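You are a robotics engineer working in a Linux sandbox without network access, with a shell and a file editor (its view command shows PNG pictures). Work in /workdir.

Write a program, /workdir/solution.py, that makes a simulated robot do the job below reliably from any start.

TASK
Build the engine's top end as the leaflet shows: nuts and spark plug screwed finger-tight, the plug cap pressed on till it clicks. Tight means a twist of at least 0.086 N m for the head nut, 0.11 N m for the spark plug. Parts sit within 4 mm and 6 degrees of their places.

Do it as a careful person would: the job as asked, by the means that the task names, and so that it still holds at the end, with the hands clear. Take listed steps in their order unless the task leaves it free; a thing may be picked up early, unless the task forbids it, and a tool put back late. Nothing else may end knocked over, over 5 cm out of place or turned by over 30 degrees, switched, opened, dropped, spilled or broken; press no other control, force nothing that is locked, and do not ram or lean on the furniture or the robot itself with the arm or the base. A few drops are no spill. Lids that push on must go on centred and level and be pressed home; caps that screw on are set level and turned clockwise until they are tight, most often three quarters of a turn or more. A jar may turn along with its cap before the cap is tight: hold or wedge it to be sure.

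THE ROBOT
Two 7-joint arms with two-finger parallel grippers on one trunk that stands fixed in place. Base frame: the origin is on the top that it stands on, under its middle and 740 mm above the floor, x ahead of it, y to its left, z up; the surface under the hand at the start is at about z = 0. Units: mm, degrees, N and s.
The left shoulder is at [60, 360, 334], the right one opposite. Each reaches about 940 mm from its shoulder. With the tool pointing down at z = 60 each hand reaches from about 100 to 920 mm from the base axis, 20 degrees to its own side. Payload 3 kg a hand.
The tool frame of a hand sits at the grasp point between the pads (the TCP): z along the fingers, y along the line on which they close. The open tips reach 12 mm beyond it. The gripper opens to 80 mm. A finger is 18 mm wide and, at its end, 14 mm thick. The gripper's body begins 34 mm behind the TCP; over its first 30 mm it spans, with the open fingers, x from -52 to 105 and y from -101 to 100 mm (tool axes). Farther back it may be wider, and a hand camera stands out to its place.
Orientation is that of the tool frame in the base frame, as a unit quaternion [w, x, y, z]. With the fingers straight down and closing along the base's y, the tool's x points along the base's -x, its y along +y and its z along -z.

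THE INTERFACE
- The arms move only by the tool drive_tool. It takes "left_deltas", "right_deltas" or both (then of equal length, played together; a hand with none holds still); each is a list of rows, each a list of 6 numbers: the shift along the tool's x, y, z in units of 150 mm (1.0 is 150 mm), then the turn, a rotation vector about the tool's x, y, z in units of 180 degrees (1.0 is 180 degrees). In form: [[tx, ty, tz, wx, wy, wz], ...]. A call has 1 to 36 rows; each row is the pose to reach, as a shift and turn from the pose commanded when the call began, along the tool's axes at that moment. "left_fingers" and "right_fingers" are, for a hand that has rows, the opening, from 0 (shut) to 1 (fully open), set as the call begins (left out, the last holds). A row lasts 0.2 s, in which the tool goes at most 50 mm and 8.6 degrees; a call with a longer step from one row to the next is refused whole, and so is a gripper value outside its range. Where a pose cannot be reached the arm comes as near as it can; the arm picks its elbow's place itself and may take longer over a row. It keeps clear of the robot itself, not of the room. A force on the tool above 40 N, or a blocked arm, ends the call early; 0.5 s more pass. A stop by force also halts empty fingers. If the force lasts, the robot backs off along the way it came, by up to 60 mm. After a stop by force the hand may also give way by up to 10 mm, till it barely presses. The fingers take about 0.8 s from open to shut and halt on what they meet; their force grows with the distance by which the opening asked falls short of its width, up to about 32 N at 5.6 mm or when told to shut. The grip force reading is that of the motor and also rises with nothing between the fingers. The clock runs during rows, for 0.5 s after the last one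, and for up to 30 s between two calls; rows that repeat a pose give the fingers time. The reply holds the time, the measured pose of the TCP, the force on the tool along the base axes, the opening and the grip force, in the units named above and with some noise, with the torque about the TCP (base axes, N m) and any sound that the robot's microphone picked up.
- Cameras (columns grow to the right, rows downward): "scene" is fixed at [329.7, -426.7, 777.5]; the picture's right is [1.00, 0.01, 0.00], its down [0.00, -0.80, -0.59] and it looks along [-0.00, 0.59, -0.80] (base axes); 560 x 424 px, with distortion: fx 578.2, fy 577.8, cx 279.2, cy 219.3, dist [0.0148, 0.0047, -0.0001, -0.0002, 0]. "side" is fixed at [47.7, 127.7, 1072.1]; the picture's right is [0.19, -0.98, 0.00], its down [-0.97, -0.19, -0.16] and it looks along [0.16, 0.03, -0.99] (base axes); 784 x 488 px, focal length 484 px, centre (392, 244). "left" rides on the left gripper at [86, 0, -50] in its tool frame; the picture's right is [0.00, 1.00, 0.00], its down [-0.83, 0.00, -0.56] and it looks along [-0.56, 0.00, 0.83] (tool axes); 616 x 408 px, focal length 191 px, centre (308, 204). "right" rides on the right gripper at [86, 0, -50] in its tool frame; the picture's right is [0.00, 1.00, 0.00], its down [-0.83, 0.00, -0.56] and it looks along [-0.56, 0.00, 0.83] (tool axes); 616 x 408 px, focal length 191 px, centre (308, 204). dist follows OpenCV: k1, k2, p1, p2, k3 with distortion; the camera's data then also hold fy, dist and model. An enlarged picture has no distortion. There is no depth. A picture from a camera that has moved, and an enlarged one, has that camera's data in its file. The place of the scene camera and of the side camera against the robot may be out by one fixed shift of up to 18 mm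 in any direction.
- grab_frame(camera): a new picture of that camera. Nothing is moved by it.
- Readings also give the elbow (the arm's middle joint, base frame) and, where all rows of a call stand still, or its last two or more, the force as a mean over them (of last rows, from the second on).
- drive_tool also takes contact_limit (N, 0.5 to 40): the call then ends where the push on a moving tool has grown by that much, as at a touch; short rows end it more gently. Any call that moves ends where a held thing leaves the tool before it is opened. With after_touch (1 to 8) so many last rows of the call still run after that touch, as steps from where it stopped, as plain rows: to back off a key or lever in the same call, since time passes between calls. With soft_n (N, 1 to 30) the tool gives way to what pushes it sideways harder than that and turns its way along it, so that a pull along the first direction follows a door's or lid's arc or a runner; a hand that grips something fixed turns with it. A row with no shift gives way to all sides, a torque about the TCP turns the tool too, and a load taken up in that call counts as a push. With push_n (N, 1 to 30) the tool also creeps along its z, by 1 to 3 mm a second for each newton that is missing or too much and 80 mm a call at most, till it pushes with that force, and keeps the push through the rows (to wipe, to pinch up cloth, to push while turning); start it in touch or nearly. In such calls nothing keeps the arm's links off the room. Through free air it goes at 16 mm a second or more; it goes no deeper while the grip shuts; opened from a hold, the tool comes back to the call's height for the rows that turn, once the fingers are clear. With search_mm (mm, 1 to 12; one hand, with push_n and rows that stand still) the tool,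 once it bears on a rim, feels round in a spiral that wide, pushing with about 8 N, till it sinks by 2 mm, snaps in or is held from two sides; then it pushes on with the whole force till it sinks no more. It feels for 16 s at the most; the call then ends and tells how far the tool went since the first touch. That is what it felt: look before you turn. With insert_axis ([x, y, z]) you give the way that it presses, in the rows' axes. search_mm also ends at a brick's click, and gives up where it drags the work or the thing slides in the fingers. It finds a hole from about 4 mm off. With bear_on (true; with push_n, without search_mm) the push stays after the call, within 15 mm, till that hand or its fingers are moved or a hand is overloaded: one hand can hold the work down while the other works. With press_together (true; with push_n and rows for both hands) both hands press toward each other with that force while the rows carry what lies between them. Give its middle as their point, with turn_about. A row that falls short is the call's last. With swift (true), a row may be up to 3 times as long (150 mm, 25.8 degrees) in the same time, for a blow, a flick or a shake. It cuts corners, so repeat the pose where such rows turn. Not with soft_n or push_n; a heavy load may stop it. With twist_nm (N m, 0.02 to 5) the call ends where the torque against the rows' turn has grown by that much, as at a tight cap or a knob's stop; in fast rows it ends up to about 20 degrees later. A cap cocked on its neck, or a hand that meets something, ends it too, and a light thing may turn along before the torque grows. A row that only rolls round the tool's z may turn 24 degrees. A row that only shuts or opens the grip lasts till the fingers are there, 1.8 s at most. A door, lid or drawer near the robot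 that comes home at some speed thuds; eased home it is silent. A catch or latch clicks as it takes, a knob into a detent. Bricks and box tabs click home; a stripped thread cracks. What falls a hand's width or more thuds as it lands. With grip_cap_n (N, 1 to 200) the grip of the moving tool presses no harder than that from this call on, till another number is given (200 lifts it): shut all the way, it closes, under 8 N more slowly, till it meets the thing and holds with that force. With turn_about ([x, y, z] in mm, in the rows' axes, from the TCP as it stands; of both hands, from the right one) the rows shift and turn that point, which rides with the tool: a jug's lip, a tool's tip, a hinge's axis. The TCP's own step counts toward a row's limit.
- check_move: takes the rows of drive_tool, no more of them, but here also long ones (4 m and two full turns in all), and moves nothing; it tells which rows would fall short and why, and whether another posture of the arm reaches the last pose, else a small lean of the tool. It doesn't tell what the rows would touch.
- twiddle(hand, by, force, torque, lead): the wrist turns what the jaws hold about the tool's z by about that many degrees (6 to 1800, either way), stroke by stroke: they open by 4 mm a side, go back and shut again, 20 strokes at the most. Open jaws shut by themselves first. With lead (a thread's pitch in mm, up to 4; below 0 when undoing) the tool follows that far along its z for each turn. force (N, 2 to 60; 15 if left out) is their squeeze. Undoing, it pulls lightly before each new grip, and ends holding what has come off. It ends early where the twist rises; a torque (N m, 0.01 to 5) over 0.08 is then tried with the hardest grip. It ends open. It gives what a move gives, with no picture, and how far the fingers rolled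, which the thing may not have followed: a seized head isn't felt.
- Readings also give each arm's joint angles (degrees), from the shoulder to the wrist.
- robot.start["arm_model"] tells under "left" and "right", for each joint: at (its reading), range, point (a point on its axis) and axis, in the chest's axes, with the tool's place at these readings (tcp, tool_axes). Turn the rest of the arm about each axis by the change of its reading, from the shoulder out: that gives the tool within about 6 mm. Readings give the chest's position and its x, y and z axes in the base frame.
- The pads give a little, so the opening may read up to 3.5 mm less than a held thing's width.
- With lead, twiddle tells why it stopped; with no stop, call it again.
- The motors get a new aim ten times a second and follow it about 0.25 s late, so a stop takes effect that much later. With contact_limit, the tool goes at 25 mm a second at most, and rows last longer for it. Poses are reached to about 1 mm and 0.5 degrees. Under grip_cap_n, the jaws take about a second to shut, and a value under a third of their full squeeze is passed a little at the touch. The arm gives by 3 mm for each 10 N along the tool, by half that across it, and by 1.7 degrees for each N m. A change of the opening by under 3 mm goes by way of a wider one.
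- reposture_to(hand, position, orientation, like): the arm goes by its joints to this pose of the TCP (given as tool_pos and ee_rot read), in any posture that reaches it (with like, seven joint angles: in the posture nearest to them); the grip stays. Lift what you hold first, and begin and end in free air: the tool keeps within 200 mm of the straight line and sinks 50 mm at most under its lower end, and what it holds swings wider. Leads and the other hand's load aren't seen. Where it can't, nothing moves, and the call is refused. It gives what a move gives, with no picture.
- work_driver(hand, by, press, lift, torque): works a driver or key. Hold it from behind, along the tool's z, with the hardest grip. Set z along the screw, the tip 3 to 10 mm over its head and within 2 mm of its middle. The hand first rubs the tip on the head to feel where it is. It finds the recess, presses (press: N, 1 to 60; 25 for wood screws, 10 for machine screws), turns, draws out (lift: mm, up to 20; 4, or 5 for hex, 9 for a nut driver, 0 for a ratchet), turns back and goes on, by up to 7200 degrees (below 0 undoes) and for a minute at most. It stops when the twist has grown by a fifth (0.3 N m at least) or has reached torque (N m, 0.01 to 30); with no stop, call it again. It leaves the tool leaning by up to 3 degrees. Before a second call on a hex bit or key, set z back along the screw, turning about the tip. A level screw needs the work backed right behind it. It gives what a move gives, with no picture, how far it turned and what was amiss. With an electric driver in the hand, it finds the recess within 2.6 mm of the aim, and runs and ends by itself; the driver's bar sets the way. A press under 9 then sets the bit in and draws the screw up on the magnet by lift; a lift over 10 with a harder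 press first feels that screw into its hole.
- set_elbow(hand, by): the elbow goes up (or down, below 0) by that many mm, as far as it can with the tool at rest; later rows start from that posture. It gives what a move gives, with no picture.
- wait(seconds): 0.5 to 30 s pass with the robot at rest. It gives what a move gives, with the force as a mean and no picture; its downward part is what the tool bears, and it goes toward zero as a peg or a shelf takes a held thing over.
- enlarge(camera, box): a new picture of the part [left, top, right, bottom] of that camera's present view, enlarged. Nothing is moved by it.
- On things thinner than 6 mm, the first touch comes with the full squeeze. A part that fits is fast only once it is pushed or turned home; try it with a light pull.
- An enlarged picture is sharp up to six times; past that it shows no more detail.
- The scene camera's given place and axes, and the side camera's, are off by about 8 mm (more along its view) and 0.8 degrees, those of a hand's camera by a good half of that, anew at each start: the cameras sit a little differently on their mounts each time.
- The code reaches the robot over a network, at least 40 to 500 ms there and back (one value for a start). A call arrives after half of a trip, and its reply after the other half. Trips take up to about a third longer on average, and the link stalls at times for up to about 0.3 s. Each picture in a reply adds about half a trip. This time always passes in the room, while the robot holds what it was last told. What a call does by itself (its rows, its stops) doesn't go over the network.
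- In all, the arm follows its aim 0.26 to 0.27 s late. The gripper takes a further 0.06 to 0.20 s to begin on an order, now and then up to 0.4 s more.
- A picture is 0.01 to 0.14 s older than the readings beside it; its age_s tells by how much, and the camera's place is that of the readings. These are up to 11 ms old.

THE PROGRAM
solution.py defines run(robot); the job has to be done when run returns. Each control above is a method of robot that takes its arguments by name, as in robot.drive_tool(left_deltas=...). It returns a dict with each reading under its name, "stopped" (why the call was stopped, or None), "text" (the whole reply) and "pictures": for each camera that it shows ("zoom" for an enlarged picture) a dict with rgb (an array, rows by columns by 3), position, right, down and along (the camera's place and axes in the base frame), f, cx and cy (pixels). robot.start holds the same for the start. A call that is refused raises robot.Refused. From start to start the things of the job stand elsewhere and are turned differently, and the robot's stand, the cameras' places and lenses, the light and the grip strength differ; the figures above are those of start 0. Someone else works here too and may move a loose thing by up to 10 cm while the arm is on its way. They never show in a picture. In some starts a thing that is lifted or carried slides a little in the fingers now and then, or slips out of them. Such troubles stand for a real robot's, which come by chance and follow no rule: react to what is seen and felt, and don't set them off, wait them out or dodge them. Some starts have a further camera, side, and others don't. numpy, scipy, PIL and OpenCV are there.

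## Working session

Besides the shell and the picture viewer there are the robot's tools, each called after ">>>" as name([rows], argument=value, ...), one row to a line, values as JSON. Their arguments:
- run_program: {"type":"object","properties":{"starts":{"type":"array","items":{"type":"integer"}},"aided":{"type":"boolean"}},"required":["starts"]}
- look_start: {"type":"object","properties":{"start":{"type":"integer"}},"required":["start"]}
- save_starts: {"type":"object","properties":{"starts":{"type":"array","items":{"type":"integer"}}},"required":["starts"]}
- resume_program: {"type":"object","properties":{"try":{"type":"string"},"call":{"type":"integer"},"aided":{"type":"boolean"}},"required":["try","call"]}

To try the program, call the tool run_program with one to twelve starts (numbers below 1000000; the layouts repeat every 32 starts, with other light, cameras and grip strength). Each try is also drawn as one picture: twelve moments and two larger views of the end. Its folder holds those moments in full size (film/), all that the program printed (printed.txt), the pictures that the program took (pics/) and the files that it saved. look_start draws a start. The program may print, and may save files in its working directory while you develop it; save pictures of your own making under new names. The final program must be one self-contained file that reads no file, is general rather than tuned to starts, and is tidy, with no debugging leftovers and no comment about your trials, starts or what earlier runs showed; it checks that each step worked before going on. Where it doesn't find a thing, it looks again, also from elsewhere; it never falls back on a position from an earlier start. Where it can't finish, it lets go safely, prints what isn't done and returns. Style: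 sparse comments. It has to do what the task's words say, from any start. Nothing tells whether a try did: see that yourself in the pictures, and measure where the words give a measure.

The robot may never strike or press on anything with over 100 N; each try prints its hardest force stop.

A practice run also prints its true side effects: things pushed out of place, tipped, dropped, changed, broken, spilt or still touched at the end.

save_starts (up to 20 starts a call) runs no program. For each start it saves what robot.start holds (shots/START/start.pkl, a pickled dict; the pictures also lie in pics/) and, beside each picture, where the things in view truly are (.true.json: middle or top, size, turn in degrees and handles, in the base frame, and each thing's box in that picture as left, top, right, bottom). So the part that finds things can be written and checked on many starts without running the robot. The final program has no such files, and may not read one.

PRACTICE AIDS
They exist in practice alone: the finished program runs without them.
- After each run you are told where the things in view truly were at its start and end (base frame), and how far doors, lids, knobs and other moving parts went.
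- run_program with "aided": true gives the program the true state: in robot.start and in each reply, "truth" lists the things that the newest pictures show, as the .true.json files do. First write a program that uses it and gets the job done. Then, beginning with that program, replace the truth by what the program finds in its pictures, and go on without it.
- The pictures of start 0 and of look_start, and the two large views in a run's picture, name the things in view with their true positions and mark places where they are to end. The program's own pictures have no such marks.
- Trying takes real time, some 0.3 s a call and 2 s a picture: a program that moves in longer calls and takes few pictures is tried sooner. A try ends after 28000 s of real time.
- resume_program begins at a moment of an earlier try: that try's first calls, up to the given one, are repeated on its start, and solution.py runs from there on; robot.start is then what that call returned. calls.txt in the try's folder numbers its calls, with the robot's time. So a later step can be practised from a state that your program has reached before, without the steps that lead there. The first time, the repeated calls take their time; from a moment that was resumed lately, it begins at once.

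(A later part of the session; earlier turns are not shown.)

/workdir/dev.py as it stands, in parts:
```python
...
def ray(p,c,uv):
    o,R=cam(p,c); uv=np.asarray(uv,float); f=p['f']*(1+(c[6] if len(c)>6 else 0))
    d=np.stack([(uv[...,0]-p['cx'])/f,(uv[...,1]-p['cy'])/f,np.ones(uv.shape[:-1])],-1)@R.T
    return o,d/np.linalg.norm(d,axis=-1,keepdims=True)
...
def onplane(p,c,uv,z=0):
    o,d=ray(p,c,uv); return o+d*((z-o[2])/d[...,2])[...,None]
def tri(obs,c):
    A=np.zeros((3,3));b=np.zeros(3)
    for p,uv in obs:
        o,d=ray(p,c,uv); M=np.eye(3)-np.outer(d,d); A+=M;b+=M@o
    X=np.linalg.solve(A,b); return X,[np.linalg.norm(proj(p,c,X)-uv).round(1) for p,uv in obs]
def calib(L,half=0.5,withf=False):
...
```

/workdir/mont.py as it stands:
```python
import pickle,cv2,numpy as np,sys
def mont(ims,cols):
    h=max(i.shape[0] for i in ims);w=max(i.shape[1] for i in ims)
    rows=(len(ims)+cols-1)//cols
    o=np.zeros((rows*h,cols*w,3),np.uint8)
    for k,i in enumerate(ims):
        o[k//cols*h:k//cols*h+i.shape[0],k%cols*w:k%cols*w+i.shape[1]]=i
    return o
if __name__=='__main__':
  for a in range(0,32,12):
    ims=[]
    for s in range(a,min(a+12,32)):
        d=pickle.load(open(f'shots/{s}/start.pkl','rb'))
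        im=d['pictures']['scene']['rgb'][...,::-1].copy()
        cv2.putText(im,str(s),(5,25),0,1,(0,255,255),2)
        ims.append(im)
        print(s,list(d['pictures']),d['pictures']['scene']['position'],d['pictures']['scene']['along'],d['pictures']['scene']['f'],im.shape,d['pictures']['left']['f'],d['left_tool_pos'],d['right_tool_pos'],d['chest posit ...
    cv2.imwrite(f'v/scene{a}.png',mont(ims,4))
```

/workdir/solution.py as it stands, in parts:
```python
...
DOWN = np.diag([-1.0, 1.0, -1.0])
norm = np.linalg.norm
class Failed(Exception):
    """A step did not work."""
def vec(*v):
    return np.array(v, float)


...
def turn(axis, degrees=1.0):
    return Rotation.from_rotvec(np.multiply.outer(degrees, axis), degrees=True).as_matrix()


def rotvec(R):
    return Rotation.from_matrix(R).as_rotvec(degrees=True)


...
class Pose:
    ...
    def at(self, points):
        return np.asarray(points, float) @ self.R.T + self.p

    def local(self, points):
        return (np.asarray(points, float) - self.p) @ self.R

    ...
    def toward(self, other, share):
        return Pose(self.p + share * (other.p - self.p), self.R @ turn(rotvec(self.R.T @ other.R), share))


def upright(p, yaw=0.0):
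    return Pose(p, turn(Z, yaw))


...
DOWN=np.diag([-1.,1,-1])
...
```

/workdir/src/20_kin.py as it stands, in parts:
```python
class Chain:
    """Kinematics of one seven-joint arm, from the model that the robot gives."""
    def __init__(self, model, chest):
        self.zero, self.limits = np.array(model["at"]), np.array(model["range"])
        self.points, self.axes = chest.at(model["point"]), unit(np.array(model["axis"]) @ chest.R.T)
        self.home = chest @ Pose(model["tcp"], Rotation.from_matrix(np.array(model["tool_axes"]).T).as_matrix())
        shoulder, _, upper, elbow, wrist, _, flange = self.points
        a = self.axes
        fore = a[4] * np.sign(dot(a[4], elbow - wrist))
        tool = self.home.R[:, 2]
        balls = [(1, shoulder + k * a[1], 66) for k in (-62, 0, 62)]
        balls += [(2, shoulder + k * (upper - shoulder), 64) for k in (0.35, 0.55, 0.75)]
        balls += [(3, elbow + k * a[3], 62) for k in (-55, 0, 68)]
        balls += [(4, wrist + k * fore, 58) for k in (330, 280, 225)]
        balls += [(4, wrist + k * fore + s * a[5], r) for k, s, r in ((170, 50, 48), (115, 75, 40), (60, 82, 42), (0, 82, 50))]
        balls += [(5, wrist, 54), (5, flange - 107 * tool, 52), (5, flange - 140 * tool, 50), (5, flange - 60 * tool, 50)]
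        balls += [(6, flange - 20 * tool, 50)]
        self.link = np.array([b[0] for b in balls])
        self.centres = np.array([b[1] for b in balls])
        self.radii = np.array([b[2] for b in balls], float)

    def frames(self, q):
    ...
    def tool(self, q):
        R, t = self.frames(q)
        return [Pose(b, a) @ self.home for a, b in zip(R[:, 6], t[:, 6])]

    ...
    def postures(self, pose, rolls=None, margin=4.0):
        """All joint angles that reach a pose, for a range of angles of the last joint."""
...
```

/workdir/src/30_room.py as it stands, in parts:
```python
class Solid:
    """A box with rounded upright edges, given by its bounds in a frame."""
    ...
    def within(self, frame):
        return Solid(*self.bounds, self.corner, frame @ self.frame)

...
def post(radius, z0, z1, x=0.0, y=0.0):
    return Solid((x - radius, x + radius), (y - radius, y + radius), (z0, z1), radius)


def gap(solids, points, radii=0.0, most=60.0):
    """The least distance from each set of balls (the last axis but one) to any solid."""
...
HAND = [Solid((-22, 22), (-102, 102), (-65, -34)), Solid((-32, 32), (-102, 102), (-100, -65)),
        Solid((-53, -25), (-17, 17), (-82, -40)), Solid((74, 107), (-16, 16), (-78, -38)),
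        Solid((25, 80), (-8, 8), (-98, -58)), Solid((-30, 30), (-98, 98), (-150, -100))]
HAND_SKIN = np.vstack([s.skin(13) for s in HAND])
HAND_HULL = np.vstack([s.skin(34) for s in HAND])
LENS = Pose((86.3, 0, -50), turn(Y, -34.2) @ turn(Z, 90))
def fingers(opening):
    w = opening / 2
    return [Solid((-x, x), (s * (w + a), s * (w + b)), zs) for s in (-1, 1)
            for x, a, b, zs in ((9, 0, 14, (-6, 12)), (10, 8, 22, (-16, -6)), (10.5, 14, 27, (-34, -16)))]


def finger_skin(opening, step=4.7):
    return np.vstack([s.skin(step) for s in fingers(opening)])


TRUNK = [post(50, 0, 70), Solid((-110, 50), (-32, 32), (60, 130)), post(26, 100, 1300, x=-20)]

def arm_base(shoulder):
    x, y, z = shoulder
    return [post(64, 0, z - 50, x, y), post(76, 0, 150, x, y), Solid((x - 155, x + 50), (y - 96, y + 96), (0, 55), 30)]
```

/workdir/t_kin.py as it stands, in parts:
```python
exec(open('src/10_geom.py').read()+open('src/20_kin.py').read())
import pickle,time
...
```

View /workdir/v/a.png

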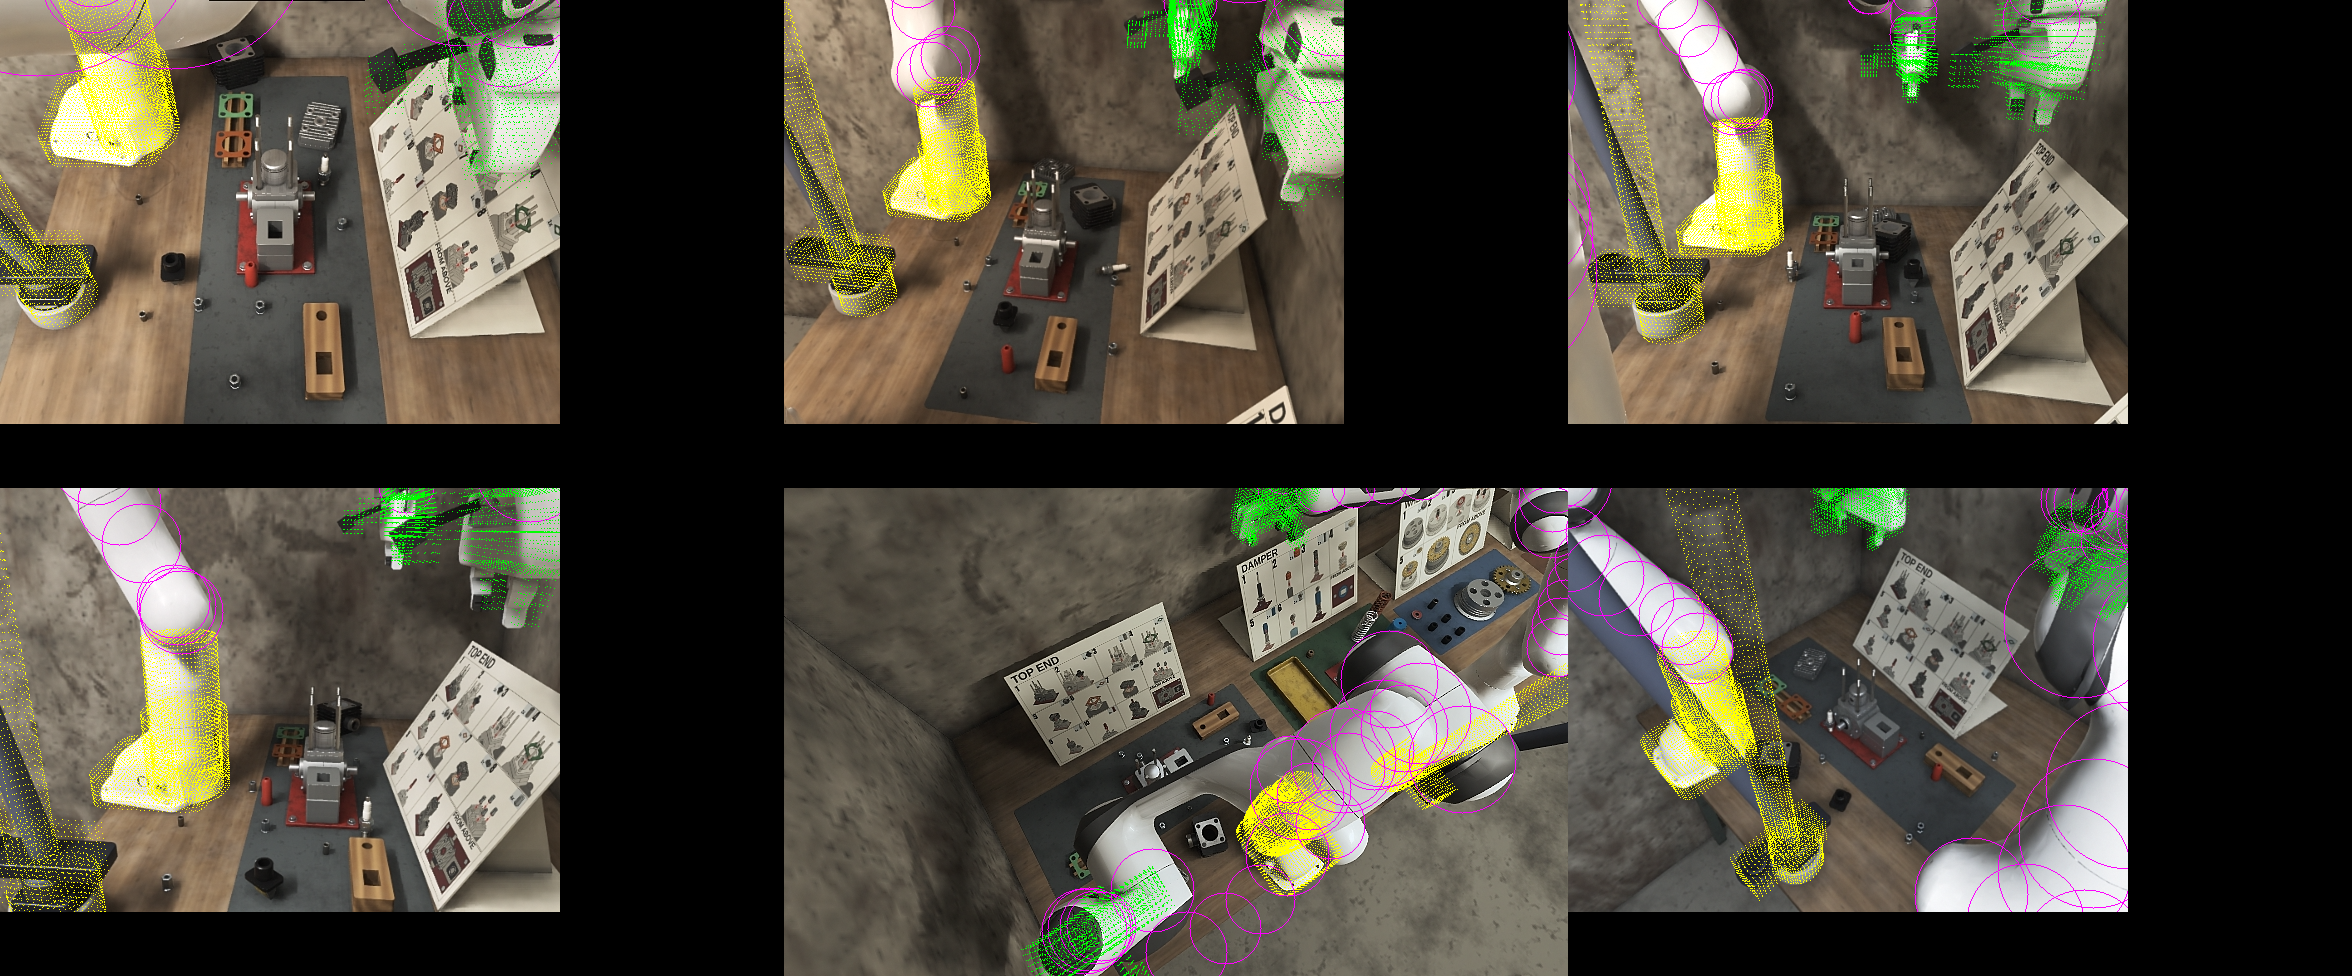

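```bash
cd /workdir; cat > t.py <<'E'
from dev import *
for s,pts in ((16,[(3,170),(55,355)]),(13,[(8,70),(90,265)]),(7,[(42,5),(133,250)]),(6,[(58,5),(150,210)])):
    p=pickle.load(open(f'shots/{s}/start.pkl','rb'))['pictures']['scene']
    o,d=ray(p,np.zeros(6),pts);print(s,(o+d*(-o[1]/d[:,1])[:,None]).round())
# back wall and leaflet
L=pickle.load(open('runs/004_start0/log.pkl','rb'));c=np.array([0.474,-5.595,-5.562,-0.317,-0.52,0.016])
print(tri([(L[4],(1230-616,1084-816)),(L[8],(729-616,1141-816))],c))
print(tri([(L[4],(1051-616,941-816)),(L[8],(862-616,1042-816)),(L[0],(387,243))],c))
p=pickle.load(open(f'shots/29/start.pkl','rb'))['pictures']['side']
print(onplane(p,np.zeros(6),[(168,253),(415,170)]))
E
python3 t.py
```

```text
16 [[-10.   0. 336.]
 [  9.   0. 121.]]
13 [[-74.   0. 420.]
 [ -9.   0. 118.]]
7 [[-75.   0. 506.]
 [ -5.   0. 103.]]
6 [[-80.   0. 485.]
 [ 21.   0. 128.]]
(array([642.01797308, 356.46590828, 265.3048322 ]), [np.float64(0.3), np.float64(0.2)])
(array([484.88469989, 349.91651489,  29.90202045]), [np.float64(1.7), np.float64(2.4), np.float64(2.3)])
[[739.52066798 984.64792761   0.        ]
 [592.5170998  238.78562998   0.        ]]
```

```bash
cd /workdir; python3 - <<'E'
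s=open('src/20_kin.py').read()
s=s.replace("for k in (-55, 0, 68)]","for k in (-66, 0, 66)]")
s=s.replace("        tool = self.home.R[:, 2]\n","        tool, plate = self.home.R[:, 2], a[5] * np.sign(a[0, 2])\n")
s=s.replace("wrist + k * fore + s * a[5], r) for k, s, r in ((170, 50, 48), (115, 75, 40), (60, 82, 42), (0, 82, 50))]","wrist + k * fore + s * plate, r)\n                  for k, s, r in ((170, 50, 48), (115, 75, 40), (60, 82, 42), (0, 82, 50))]")
open('src/20_kin.py','w').write(s)
s=open('src/30_room.py').read()
s=s.replace("TRUNK = [post(50, 0, 70), Solid((-110, 50), (-32, 32), (60, 130)), post(26, 100, 1300, x=-20)]","TRUNK = [post(50, 0, 70), Solid((-110, 55), (-32, 32), (60, 130)),\n         post(27, 0, 1200).within(Pose((0, 0, 110), turn(Y, -11.5)))]")
s=s.replace("Solid((x - 155, x + 50), (y - 96, y + 96), (0, 55), 30)","Solid((x - 135, x + 35), (y - 96, y + 96), (0, 45), 20)")
open('src/30_room.py','w').write(s)
E
cat > src/40_arm.py <<'E'
WEIGHT = vec(1, 1, 1, 0.8, 0.5, 0.5, 0.25)


class Arm:
    """One arm with its hand and camera: plans round the room's solids and moves."""

    def __init__(self, cell, side):
        self.cell, self.side = cell, side
        start = cell.state
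        self.chain = Chain(start["arm_model"][side], Pose(start["chest position"], np.array(start["chest axes"]).T))
        self.shoulder = self.chain.points[0]
        self.base = arm_base(self.shoulder)
        self.load = np.zeros((0, 3))
        self.mount = Pose()
        self.other = None

    def read(self, name):
        return np.array(self.cell.state[f"{self.side}_{name}"], float)

    @property
    def q(self):
        return self.read("joint angles")

    @property
    def pose(self):
        return Pose(self.read("tool_pos"), Rotation.from_quat(np.roll(self.read("ee_rot"), -1)).as_matrix())

    @property
    def opening(self):
        return float(self.read("grip_width"))

    def solids(self):
        balls = [post(0.9 * r, -0.9 * r, 0.9 * r).within(Pose(c))
                 for c, r in zip(self.chain.balls(self.q)[0], self.chain.radii)]
        return self.base + balls + [s.within(self.pose) for s in HAND + fingers(self.opening)]

    def link_gap(self, Q, with_other=True):
        """Room round the links, and between the hand and its own arm, for each posture."""
        c = self.chain
        R, t = c.frames(Q)
        balls = np.einsum("nkij,kj->nki", R[:, c.link], c.centres) + t[:, c.link]
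        hand = np.einsum("nij,kj->nki", R[:, 6], c.home.at(HAND_HULL[::2])) + t[:, 6, None]
        moving, outer, inner, fore = c.link > 1, c.link > 4, c.link < 3, c.link == 4
        room = self.cell.solids() + (self.other.solids() if with_other else self.other.base)
        best = np.minimum(gap(room, balls[:, moving], c.radii[moving]), gap(self.base, balls[:, c.link > 3], c.radii[c.link > 3]))
        apart = norm(balls[:, outer, None] - balls[:, None, inner], axis=-1) - c.radii[outer, None] - c.radii[inner]
        best = np.minimum(best, apart.min((1, 2)) + 12)
        for links, slack in ((inner, 0), (fore, 22)):
            apart = norm(hand[:, :, None] - balls[:, None, links], axis=-1) - c.radii[links]
            best = np.minimum(best, apart.min((1, 2)) + slack)
        return best

    def hand_gap(self, poses, points, skip=(), with_other=True):
        room = self.cell.solids(skip) + self.base + (self.other.solids() if with_other else self.other.base)
        return gap(room, np.array([p.at(points) for p in poses]))

    def cost(self, Q, near):
        limits = self.chain.limits
        edge = np.minimum(Q - limits[:, 0], limits[:, 1] - Q)
        return (0.3 * norm((Q - near) * WEIGHT, axis=1) + 0.5 * abs(Q[:, 2]) + 0.2 * abs(Q[:, 4])
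                + 2 * np.maximum(25 - edge, 0).sum(1))

    def follow(self, q, poses):
        """The postures that a straight move through the poses leads to, or None."""
        path = [q]
        for a, b in zip(poses, poses[1:]):
            spin = rotvec(a.R.T @ b.R)
            n = int(max(norm(a.p - b.p) / 30, norm(spin) / 10)) + 1
            for k in range(1, n + 1):
                Q = self.chain.postures(a.toward(b, k / n), path[-1][6] + np.arange(-20, 21.0), margin=3)
                step = norm(Q - path[-1], axis=1)
                if not len(Q) or step.min() > 32:
                    return None
                path.append(Q[step.argmin()])
        return np.array(path)

    def posture(self, poses, with_other=True, need=14.0):
        """The best posture at the first pose from which the arm can go straight through the others, and its cost."""
        Q = self.chain.postures(poses[-1])
        Q = Q[(abs(Q[:, 0]) < 150) & (abs(Q[:, 2]) < 100)]
        if not len(Q):
            return None
        room = self.link_gap(Q, with_other)
        cost = self.cost(Q, self.q) + 2 * (60 - room)
        for k in [k for k in np.argsort(cost) if room[k] >= need][:12:2]:
            path = self.follow(Q[k], poses[::-1])
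            if path is not None and self.link_gap(path, with_other).min() >= need:
                return path[-1], cost[k]
        return None

    def route(self, goal):
        """Postures to pass on the way to a goal posture."""
        shell = np.vstack([HAND_HULL, finger_skin(self.opening, 30), self.load])

        def room(Q):
            return np.minimum(self.link_gap(Q), self.hand_gap(self.chain.tool(Q), shell) - 8)

        start = self.q
        need = min(14.0, room(np.array([start, goal])).min() - 2)

        def free(a, b):
            share = np.linspace(0, 1, int(abs((b - a) * WEIGHT).max() / 2.5) + 2)[:, None]
            ends = np.minimum(share, 1 - share)[:, 0] * norm((b - a) * WEIGHT)
            return (room(a + share * (b - a)) >= np.minimum(need + ends / 2, 14)).all()

        if free(start, goal):
            return [goal]
        rng = np.random.default_rng(len(self.cell.solids()))
        trees = [[[start]], [[goal]]]
        for k in range(500):
            mine, theirs = trees[k % 2], trees[1 - k % 2]
            root = mine[rng.integers(len(mine))]
            q = root[-1] + rng.uniform(0, 0.6) * (theirs[0][0] - root[-1]) + rng.normal(0, 12 + k / 25, 7)
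            q = np.clip(q, self.chain.limits[:, 0] + 8, self.chain.limits[:, 1] - 8)
            if room(q[None])[0] < 14 or not free(root[-1], q):
                continue
            mine.append(root + [q])
            for branch in sorted(theirs, key=lambda b: norm((b[-1] - q) * WEIGHT))[:2]:
                if free(q, branch[-1]):
                    path = mine[-1] + branch[::-1]
                    return (path[::-1] if k % 2 else path)[1:]
        raise Failed(f"no free way for the {self.side} arm")

    def travel(self, goal):
        for stop in self.route(goal):
            start = self.q
            n = int(abs((stop - start) * WEIGHT).max() / 35) + 1
            for q in np.linspace(start, stop, n + 1)[1:]:
                pose = self.chain.tool(q)[0]
                reply = self.cell.call("reposture_to", hand=self.side, position=pose.p.tolist(), like=q.tolist(),
                                       orientation=np.roll(Rotation.from_matrix(pose.R).as_quat(), 1).tolist())
                if reply["stopped"]:
                    raise Failed(f"the {self.side} arm was stopped: {reply['stopped']}")

    def drive(self, rows, opening=None, **options):
        options[f"{self.side}_deltas"] = (np.array(rows, float) / vec(150, 150, 150, 180, 180, 180)).tolist()
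        if opening is not None:
            options[f"{self.side}_fingers"] = float(np.clip(opening / 80, 0, 1))
        return self.cell.call("drive_tool", **options)

    def move(self, goal, step=25.0, hold=0, **options):
        """Goes straight to a pose, by so many mm a row."""
        now = self.pose
        whole = np.r_[now.local(goal.p), rotvec(now.R.T @ goal.R)]
        n = min(int(max(norm(whole[:3]) / step, norm(whole[3:]) / 7)) + 1, 36 - hold)
        return self.drive([whole * min(k / n, 1) for k in range(1, n + hold + 1)], **options)

    def shift(self, by, step=25.0, **options):
        return self.move(self.pose + by, step, **options)

    def grip(self, opening, **options):
        return self.drive(np.zeros((1, 6)), opening, **options)


E
cat > collect.py <<'E'
import pickle,time
class Cell:
    def __init__(self,robot):
        self.robot,self.state=robot,dict(robot.start)
        self.arms=[Arm(self,s) for s in ('left','right')]
        self.arms[0].other,self.arms[1].other=self.arms[::-1]
        self.room={'trunk':TRUNK}
        self.log=[]
    def solids(self,skip=()): return [s for k,v in self.room.items() if k not in skip for s in v]
    def call(self,name,**k):
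        r=getattr(self.robot,name)(**k); self.state.update(r); return r
    def shot(self,arm,tag,target=None,zoom=1):
        if zoom==1: pic=self.robot.grab_frame(camera=arm.side)['pictures'][arm.side]
        else:
            c=(arm.pose@LENS@arm.mount).local(target)
            u,v=308+190.7*c[0]/c[2],204+190.7*c[1]/c[2]
            w,hh=308/zoom,204/zoom
            u=np.clip(u,w,616-w);v=np.clip(v,hh,408-hh)
            pic=self.robot.enlarge(camera=arm.side,box=[float(u-w),float(v-hh),float(u+w),float(v+hh)])['pictures']['zoom']
        pic=dict(pic); pic['tag']=tag; pic['hand']=arm.side; pic['tool']=(arm.pose.p,arm.pose.R); pic['grip']=arm.opening
        self.log.append(pic); return pic
    def dump(s): pickle.dump(s.log,open('log.pkl','wb'))
def setup(robot):
    cell=Cell(robot)
    T=robot.start['truth']
    g=[t for t in T if t['name']=='base gasket'][0]['centre']
    E=Pose((g[0]+75,g[1]-245,0))
    cell.room['bench']=[Solid((-2000,2000),(-2000,2000),(-50,0)),Solid((-2000,2000),(410,600),(0,2000),0,E),Solid((405,600),(-2000,2000),(0,2000),0,E),
       Solid((-130,130),(-600,-420),(0,32),0,E),Solid((-130,400),(-1500,-580),(0,260),0,E),Solid((165,400),(-1500,-450),(0,265),0,E),Solid((40,100),(-330,-190),(0,40),0,E)]
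    cell.room['engine']=[s.within(E) for s in (Solid((-60,60),(-118,68),(0,10)),Solid((-62,62),(-45,45),(0,100)),Solid((-28,28),(-112,0),(0,80)),Solid((-27,27),(-27,27),(0,200)))]
    things={}
    for k,t in enumerate(T):
        F=upright(t['centre'],t['yaw']);s=np.array(t['size'])/2
        if 'leaflet' in t['name']:
            cell.room[f"{t['name']}{k}"]=[Solid((-210,210),(0,150),(0,305)).within(upright(t['centre'][:2]+[0],t['yaw'])@Pose((0,-97,0),turn(X,-28.7)))]
        else:
            cell.room[f"{t['name']}{k}"]=[Solid((-s[0],s[0]),(-s[1],s[1]),(-s[2],s[2]),0,F)]
            things[f"{t['name']}{k}"]=t
    return cell,E,things
def view_pose(target,az,el,dist,off=0):
    d=vec(np.cos(np.radians(el))*np.cos(np.radians(az)),np.cos(np.radians(el))*np.sin(np.radians(az)),np.sin(np.radians(el)))
    R=turn(Z,az+180)@turn(Y,-((90-el)+off-34.2))@DOWN
    return Pose(np.array(target)+dist*d-R@LENS.p,R)
E
cat src/[1-4]*.py collect.py > solution.py; cat >> solution.py <<'E'
def run(robot):
    cell,E,things=setup(robot)
    L,R=cell.arms
    R.travel(R.posture([Pose((300,-480,450),turn(Z,-30)@DOWN)])[0])
    def views(tag,target,specs,size):
        for az0,el,dist in specs:
            done=False
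            for daz in (0,15,-15,30,-30,45,-45):
                for off in (0,15,30,-15,-25):
                    T=view_pose(target,az0+daz,el,dist,off)
                    if L.hand_gap([T],np.vstack([HAND_SKIN,finger_skin(80)]))[0]<15: continue
                    s=L.posture([T],need=25)
                    if s is None: continue
                    t=time.time()
                    try: L.travel(s[0])
                    except (Failed,robot.Refused) as e: print('fail',tag,e,L.q,s[0].round()); continue
                    print(tag,az0+daz,el,off,s[0].round(),(L.q-s[0]).round(),round(time.time()-t,1))
                    cell.shot(L,f'{tag} {az0+daz} {el}',target,min(6,408/190.7*dist/size));done=True;break
                if done:break
    for az,el,d in [(180,89,330),(180,60,330),(250,65,330),(320,70,330),(120,70,330)]:
        views('cal',E.at((0,0,100)),[(az,el,d)],500)
    views('engine',E.at((0,0,150)),[(180,89,210),(200,45,220),(270,45,220)],150)
    views('engine',E.at((0,-30,60)),[(180,20,250),(230,30,250)],170)
    views('pocket',E.at((0,-85,78)),[(270,85,200),(230,55,200)],80)
    seen=set()
    for k,t in things.items():
        n=t['name']
        if n in seen or n=='head gasket' or (n=='head nut' and t['centre'][0]>350) or (n=='hollow dowel' and t['centre'][0]>350): continue
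        seen.add(n)
        size=max(t['size'])*1.35+8
        y=t['yaw']
        views(n,t['centre'],[(200,88,180),(y-90,50,170),(y-90,20,190),(y,20,190)] if size>60 else [(200,88,160),(0,50,140),(0,22,170)],size)
    cell.dump()
    print(cell.state['text'])
E
```

```text
(no output)
```

>>> run_program(starts=[7], aided=true)

```text
start 7: the program ran to its end; ended at 269 s after 161 calls; force stops 0; side effects: none; picture: runs/008_start7/film.png
truly, at the start (base frame, mm): hollow dowel middle [422.0, 177.0, 8.0], turned -104.0 degrees; hollow dowel middle [414.0, 148.0, 8.0], turned 20.0 degrees; base gasket middle [245.0, 400.0, 19.0], turned -90.0 degrees; head gasket middle [245.0, 300.0, 19.0], turned -90.0 degrees; cylinder barrel middle [162.0, 161.0, 33.0], turned 167.0 degrees; cylinder head middle [412.0, 339.0, 12.0], turned 4.0 degrees; reed valve middle [148.0, -117.0, 25.0], turned 0.0 degrees; head nut middle [180.0, 56.0, 9.0], turned 54.0 degrees; head nut middle [128.0, 50.0, 9.0], turned -113.0 degrees; head nut middle [255.0, -9.0, 9.0], turned 33.0 degrees; head nut middle [233.0, -143.0, 9.0], turned -33.0 degrees; spark plug middle [334.0, 13.0, 36.0], turned 68.0 degrees; plug cap middle [174.0, -208.0, 25.0], turned 3.0 degrees; top end leaflet middle [602.0, 138.0, 133.0], turned -89.0 degrees
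truly, at the end (base frame, mm): hollow dowel middle [422.0, 177.0, 8.0], turned -104.0 degrees; hollow dowel middle [414.0, 148.0, 8.0], turned 20.0 degrees; base gasket middle [245.0, 400.0, 19.0], turned -90.0 degrees; head gasket middle [245.0, 300.0, 19.0], turned -90.0 degrees; cylinder barrel middle [162.0, 161.0, 33.0], turned 167.0 degrees; cylinder head middle [412.0, 339.0, 12.0], turned 4.0 degrees; reed valve middle [148.0, -117.0, 25.0], turned 0.0 degrees; head nut middle [180.0, 56.0, 9.0], turned 54.0 degrees; head nut middle [128.0, 50.0, 9.0], turned -113.0 degrees; head nut middle [255.0, -9.0, 9.0], turned 33.0 degrees; head nut middle [233.0, -143.0, 9.0], turned -33.0 degrees; spark plug middle [334.0, 13.0, 36.0], turned 68.0 degrees; plug cap middle [174.0, -208.0, 25.0], turned 3.0 degrees; scrap tray middle [325.0, -355.0, 15.0], turned -90.0 degrees; perished bump stop middle [415.0, -465.0, 10.0], turned -90.0 degrees; new spring middle [385.0, -630.0, 59.0], turned -90.0 degrees

cylinder head -86.0 50 0 [-76. -13.  92. 163.  23.  20.  88.] [ 0. -0. -0.  0.  0. -0. -0.] 1.8
reed valve 200 88 0 [  0.  32.  64. 140.   6.  29.  76.] [ 1. -1. -0.  0.  2. -0. -2.] 4.1
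reed valve -90.0 50 0 [  66.   17.   13.  133.   -8.   37. -184.] [-3.  0.  3. -0. -1.  0.  1.] 3.8
fail reed valve it found no way there; nothing moved [   3.    56.2   73.9   99.1  -25.6   71.5 -130.7] [  24.   72.   69.   89.  -45.   96. -136.]
fail reed valve it found no way there; nothing moved [  22.5   59.8   61.1   85.1  -23.2   90.2 -139.6] [  42.   64.   49.   71.  -21.  109. -148.]
reed valve -45.0 20 0 [  30.   51.   48.   97.  -18.   79. -140.] [-0.  0.  0. -0. -0.  0.  0.] 0.5
reed valve 0.0 20 0 [  56.   25.    5.  123.   35.   57. -144.] [ 2. -0. -2.  0.  1.  0. -0.] 1.2
head nut 0 50 15 [  25.   -2.   41.  162.   38.   35. -148.] [ 2.  0. -2.  0. -0.  0. -0.] 2.2
head nut -45 22 15 [  58.   24.    1.  124.   11.   80. -172.] [-3.  0.  3.  0. -1. -0.  1.] 2.3
spark plug 185 88 0 [ 39.  18.   1. 127.  25.  62.  28.] [ 1.  0. -1. -0.  0.  0. -0.] 5.0
spark plug -22.0 50 0 [  50.    9.   -0.  142.    5.   34. -156.] [-2.  0.  2. -0. -0.  1.  0.] 4.3
spark plug -22.0 20 0 [  38.   31.    5.  107.   10.   75. -164.] [-2.  0.  2.  0. -1. -0.  1.] 1.3
spark plug 23.0 20 0 [  29.   20.    4.  128.   33.   59. -148.] [-2. -0.  2.  0. -1. -0.  1.] 1.2
plug cap 200 88 0 [ 70.  26.  -2. 118.  47.  48.  52.] [-2. -0.  2.  0. -1. -0.  0.] 6.0
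fail plug cap it found no way there; nothing moved [ 60.1  25.  -16.4 108.2  39.2  36.6 -79.7] [  70.   32.    8.  123.   -7.    6. -184.]
plug cap -42.0 20 0 [  68.   55.    3.   67.   14.   90. -156.] [ 2.  0. -3. -0.  2.  1. -1.] 4.4
plug cap 3.0 20 0 [  58.   36.    6.  104.   33.   61. -136.] [-2.  0.  3.  0. -1. -1.  1.] 0.7
time_s: 269.1
left_tool_pos: [253.2, -203.5, 99.7]
left_ee_rot: [0.01, 0.951, 0.025, -0.308]
left_wrist_force: [0.2, 0.0, -0.3]
left_ft_torque: [0.01, 0.01, 0.05]
left_grip_width: 79.9
left_gripper_force: 0.2
left_joint angles: [55.1, 35.7, 8.6, 104.3, 32.0, 60.4, -135.3]
left_elbow: [196.0, 145.6, 543.6]
right_tool_pos: [300.7, -479.2, 449.8]
right_ee_rot: [0.0, 0.259, 0.966, 0.001]
right_wrist_force: [0.6, 1.0, 0.4]
right_ft_torque: [-0.03, -0.04, 0.0]
right_grip_width: 79.9
right_gripper_force: 0.1
right_joint angles: [-19.2, -54.0, -4.7, 145.7, -3.7, 88.2, 8.2]
right_elbow: [-135.0, -298.1, 585.6]
chest position: [0.1, 0.1, 334.1]
chest axes: [[1.0, 0.0001, 0.0], [-0.0001, 1.0, 0.0], [0.0, 0.0, 1.0]]
```

```bash
cd /workdir; cat $(ls -d runs/*|tail -1)/printed.txt | head -70
```

```text
cal 180 89 0 [ 31. -14.  -4. 131.  13.  93.  24.] [-1. -0.  1.  0. -0.  0.  0.] 0.6
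cal 180 60 0 [ 15. -58.  28. 160.  26.  79.  24.] [ 1.  0. -1.  0. -1. -0.  1.] 1.1
cal 250 65 0 [ -8. -53.  44. 151.  44.  77.  80.] [-0.  0. -0. -0. -0.  0. -0.] 0.8
cal 320 70 0 [  18.  -42.   20.  158.   19.   50. -196.] [-0.  0. -0. -0.  0.  0. -0.] 2.8
cal 120 70 0 [ 23. -40.  14. 151.   2.  80. -28.] [ 0. -0. -0.  0. -0. -0.  0.] 1.9
engine 180 89 0 [ 18.  -9.   8. 137.  15.  83.  20.] [-1. -0.  1.  0.  0.  0. -0.] 0.7
engine 200 45 0 [ 23. -51.  34. 168.  19.  55.  56.] [ 0. -0.  0. -0. -0.  0.  0.] 1.1
engine 270 45 0 [-21. -53.  65. 147.  39.  73. 104.] [-0. -0.  0. -0.  0.  0. -0.] 1.1
engine 180 20 0 [  -4.  -54.   81.  159. -138.  -28. -140.] [-0.  1.  1. -0. -2.  0.  2.] 3.1
engine 230 30 0 [ -26.   55.   98.  146.  -68.   91. -192.] [-0. -1.  0. -0.  1. -1. -0.] 3.2
pocket 270 85 30 [-19. -54.  63. 159.  51.  65.  92.] [ 2.  2. -1.  0. -1. -2.  1.] 6.3
pocket 230 55 0 [-10. -28.  67. 154.  36.  44.  76.] [ 1.  1. -1.  0. -1. -0.  1.] 1.3
base gasket 200 88 0 [ -1.  -7. -15. 165.   1.  54.   4.] [-4. -0.  4.  0.  1. -0. -1.] 3.7
base gasket -210.0 50 -15 [ -22.    7.   18.  163.  158.  -20. -192.] [-0. -0. -0. -0.  0.  0. -0.] 3.5
base gasket -60.0 20 -25 [  65.   31.  -60.  154. -131.  -24. -100.] [-1. -0.  1. -1. -2.  0.  2.] 11.8
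fail cylinder barrel it found no way there; nothing moved [ 134.1  -23.9  -55.5  163.6   77.9  -10.3 -156.5] [ 134.  -19.  -64.  166.  140.  -23. -176.]
cylinder barrel 77.0 50 15 [  69.  -15.  -42.  170. -146.  -19.   72.] [ 2. -0. -1. -0. -1.  0.  2.] 11.5
fail cylinder barrel no free way for the left arm [  70.8  -15.   -43.4  169.8 -147.   -18.5   73.8] [ 105.   -8.   25.  170.  -43.   76. -196.]
fail cylinder barrel it found no way there; nothing moved [  20.2   -5.9   66.5  166.  -131.6  -25.1  -41.7] [ -18.  -24.   99.  167. -123.  -15. -152.]
cylinder head 200 88 0 [-13.  15.  11. 136.   8.  60.  12.] [-0.  0.  0. -0. -0.  0. -0.] 16.0
cylinder head -86.0 50 0 [-76. -13.  92. 163.  23.  20.  88.] [ 0. -0. -0.  0.  0. -0. -0.] 1.8
reed valve 200 88 0 [  0.  32.  64. 140.   6.  29.  76.] [ 1. -1. -0.  0.  2. -0. -2.] 4.1
reed valve -90.0 50 0 [  66.   17.   13.  133.   -8.   37. -184.] [-3.  0.  3. -0. -1.  0.  1.] 3.8
fail reed valve it found no way there; nothing moved [   3.    56.2   73.9   99.1  -25.6   71.5 -130.7] [  24.   72.   69.   89.  -45.   96. -136.]
fail reed valve it found no way there; nothing moved [  22.5   59.8   61.1   85.1  -23.2   90.2 -139.6] [  42.   64.   49.   71.  -21.  109. -148.]
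reed valve -45.0 20 0 [  30.   51.   48.   97.  -18.   79. -140.] [-0.  0.  0. -0. -0.  0.  0.] 0.5
reed valve 0.0 20 0 [  56.   25.    5.  123.   35.   57. -144.] [ 2. -0. -2.  0.  1.  0. -0.] 1.2
head nut 0 50 15 [  25.   -2.   41.  162.   38.   35. -148.] [ 2.  0. -2.  0. -0.  0. -0.] 2.2
head nut -45 22 15 [  58.   24.    1.  124.   11.   80. -172.] [-3.  0.  3.  0. -1. -0.  1.] 2.3
spark plug 185 88 0 [ 39.  18.   1. 127.  25.  62.  28.] [ 1.  0. -1. -0.  0.  0. -0.] 5.0
spark plug -22.0 50 0 [  50.    9.   -0.  142.    5.   34. -156.] [-2.  0.  2. -0. -0.  1.  0.] 4.3
spark plug -22.0 20 0 [  38.   31.    5.  107.   10.   75. -164.] [-2.  0.  2.  0. -1. -0.  1.] 1.3
spark plug 23.0 20 0 [  29.   20.    4.  128.   33.   59. -148.] [-2. -0.  2.  0. -1. -0.  1.] 1.2
plug cap 200 88 0 [ 70.  26.  -2. 118.  47.  48.  52.] [-2. -0.  2.  0. -1. -0.  0.] 6.0
fail plug cap it found no way there; nothing moved [ 60.1  25.  -16.4 108.2  39.2  36.6 -79.7] [  70.   32.    8.  123.   -7.    6. -184.]
plug cap -42.0 20 0 [  68.   55.    3.   67.   14.   90. -156.] [ 2.  0. -3. -0.  2.  1. -1.] 4.4
plug cap 3.0 20 0 [  58.   36.    6.  104.   33.   61. -136.] [-2.  0.  3.  0. -1. -1.  1.] 0.7
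time_s: 269.1
left_tool_pos: [253.2, -203.5, 99.7]
left_ee_rot: [0.01, 0.951, 0.025, -0.308]
left_wrist_force: [0.2, 0.0, -0.3]
left_ft_torque: [0.01, 0.01, 0.05]
left_grip_width: 79.9
left_gripper_force: 0.2
left_joint angles: [55.1, 35.7, 8.6, 104.3, 32.0, 60.4, -135.3]
left_elbow: [196.0, 145.6, 543.6]
right_tool_pos: [300.7, -479.2, 449.8]
right_ee_rot: [0.0, 0.259, 0.966, 0.001]
right_wrist_force: [0.6, 1.0, 0.4]
right_ft_torque: [-0.03, -0.04, 0.0]
right_grip_width: 79.9
right_gripper_force: 0.1
right_joint angles: [-19.2, -54.0, -4.7, 145.7, -3.7, 88.2, 8.2]
right_elbow: [-135.0, -298.1, 585.6]
chest position: [0.1, 0.1, 334.1]
chest axes: [[1.0, 0.0001, 0.0], [-0.0001, 1.0, 0.0], [0.0, 0.0, 1.0]]
```

```bash
cd /workdir; python3 - <<'E'
from dev import *
L=pickle.load(open('runs/008_start7/log.pkl','rb'))
print(calib(L[:10]),calib(L))
ims=[]
for i,p in enumerate(L):
    im=p['rgb'][...,::-1].copy()
    if i>4 and not p['tag'].endswith(('88','89','85')): im=im[::-1,::-1].copy()
    cv2.putText(im,f"{i} {p['tag']}",(5,20),0,.6,(0,255,255),2); ims.append(im)
cv2.imwrite('v/a.png',mont(ims[5:17],3));cv2.imwrite('v/b.png',mont(ims[17:],4))
E
```

```text
1274 692 0.30592955056252713 [-3.916 -2.75  -3.23   0.476  0.051 -0.274] [0.163 0.226 0.325 0.031 0.021 0.034]
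2839 757 0.3239895464367888 [-3.7   -2.85  -3.926  0.454  0.015 -0.226] [0.097 0.192 0.269 0.027 0.014 0.029]
[-3.91562845 -2.75043358 -3.23005848  0.47604852  0.0508608  -0.27381169] [-3.69955749 -2.85011866 -3.92640996  0.45407167  0.01527431 -0.22582429]
```

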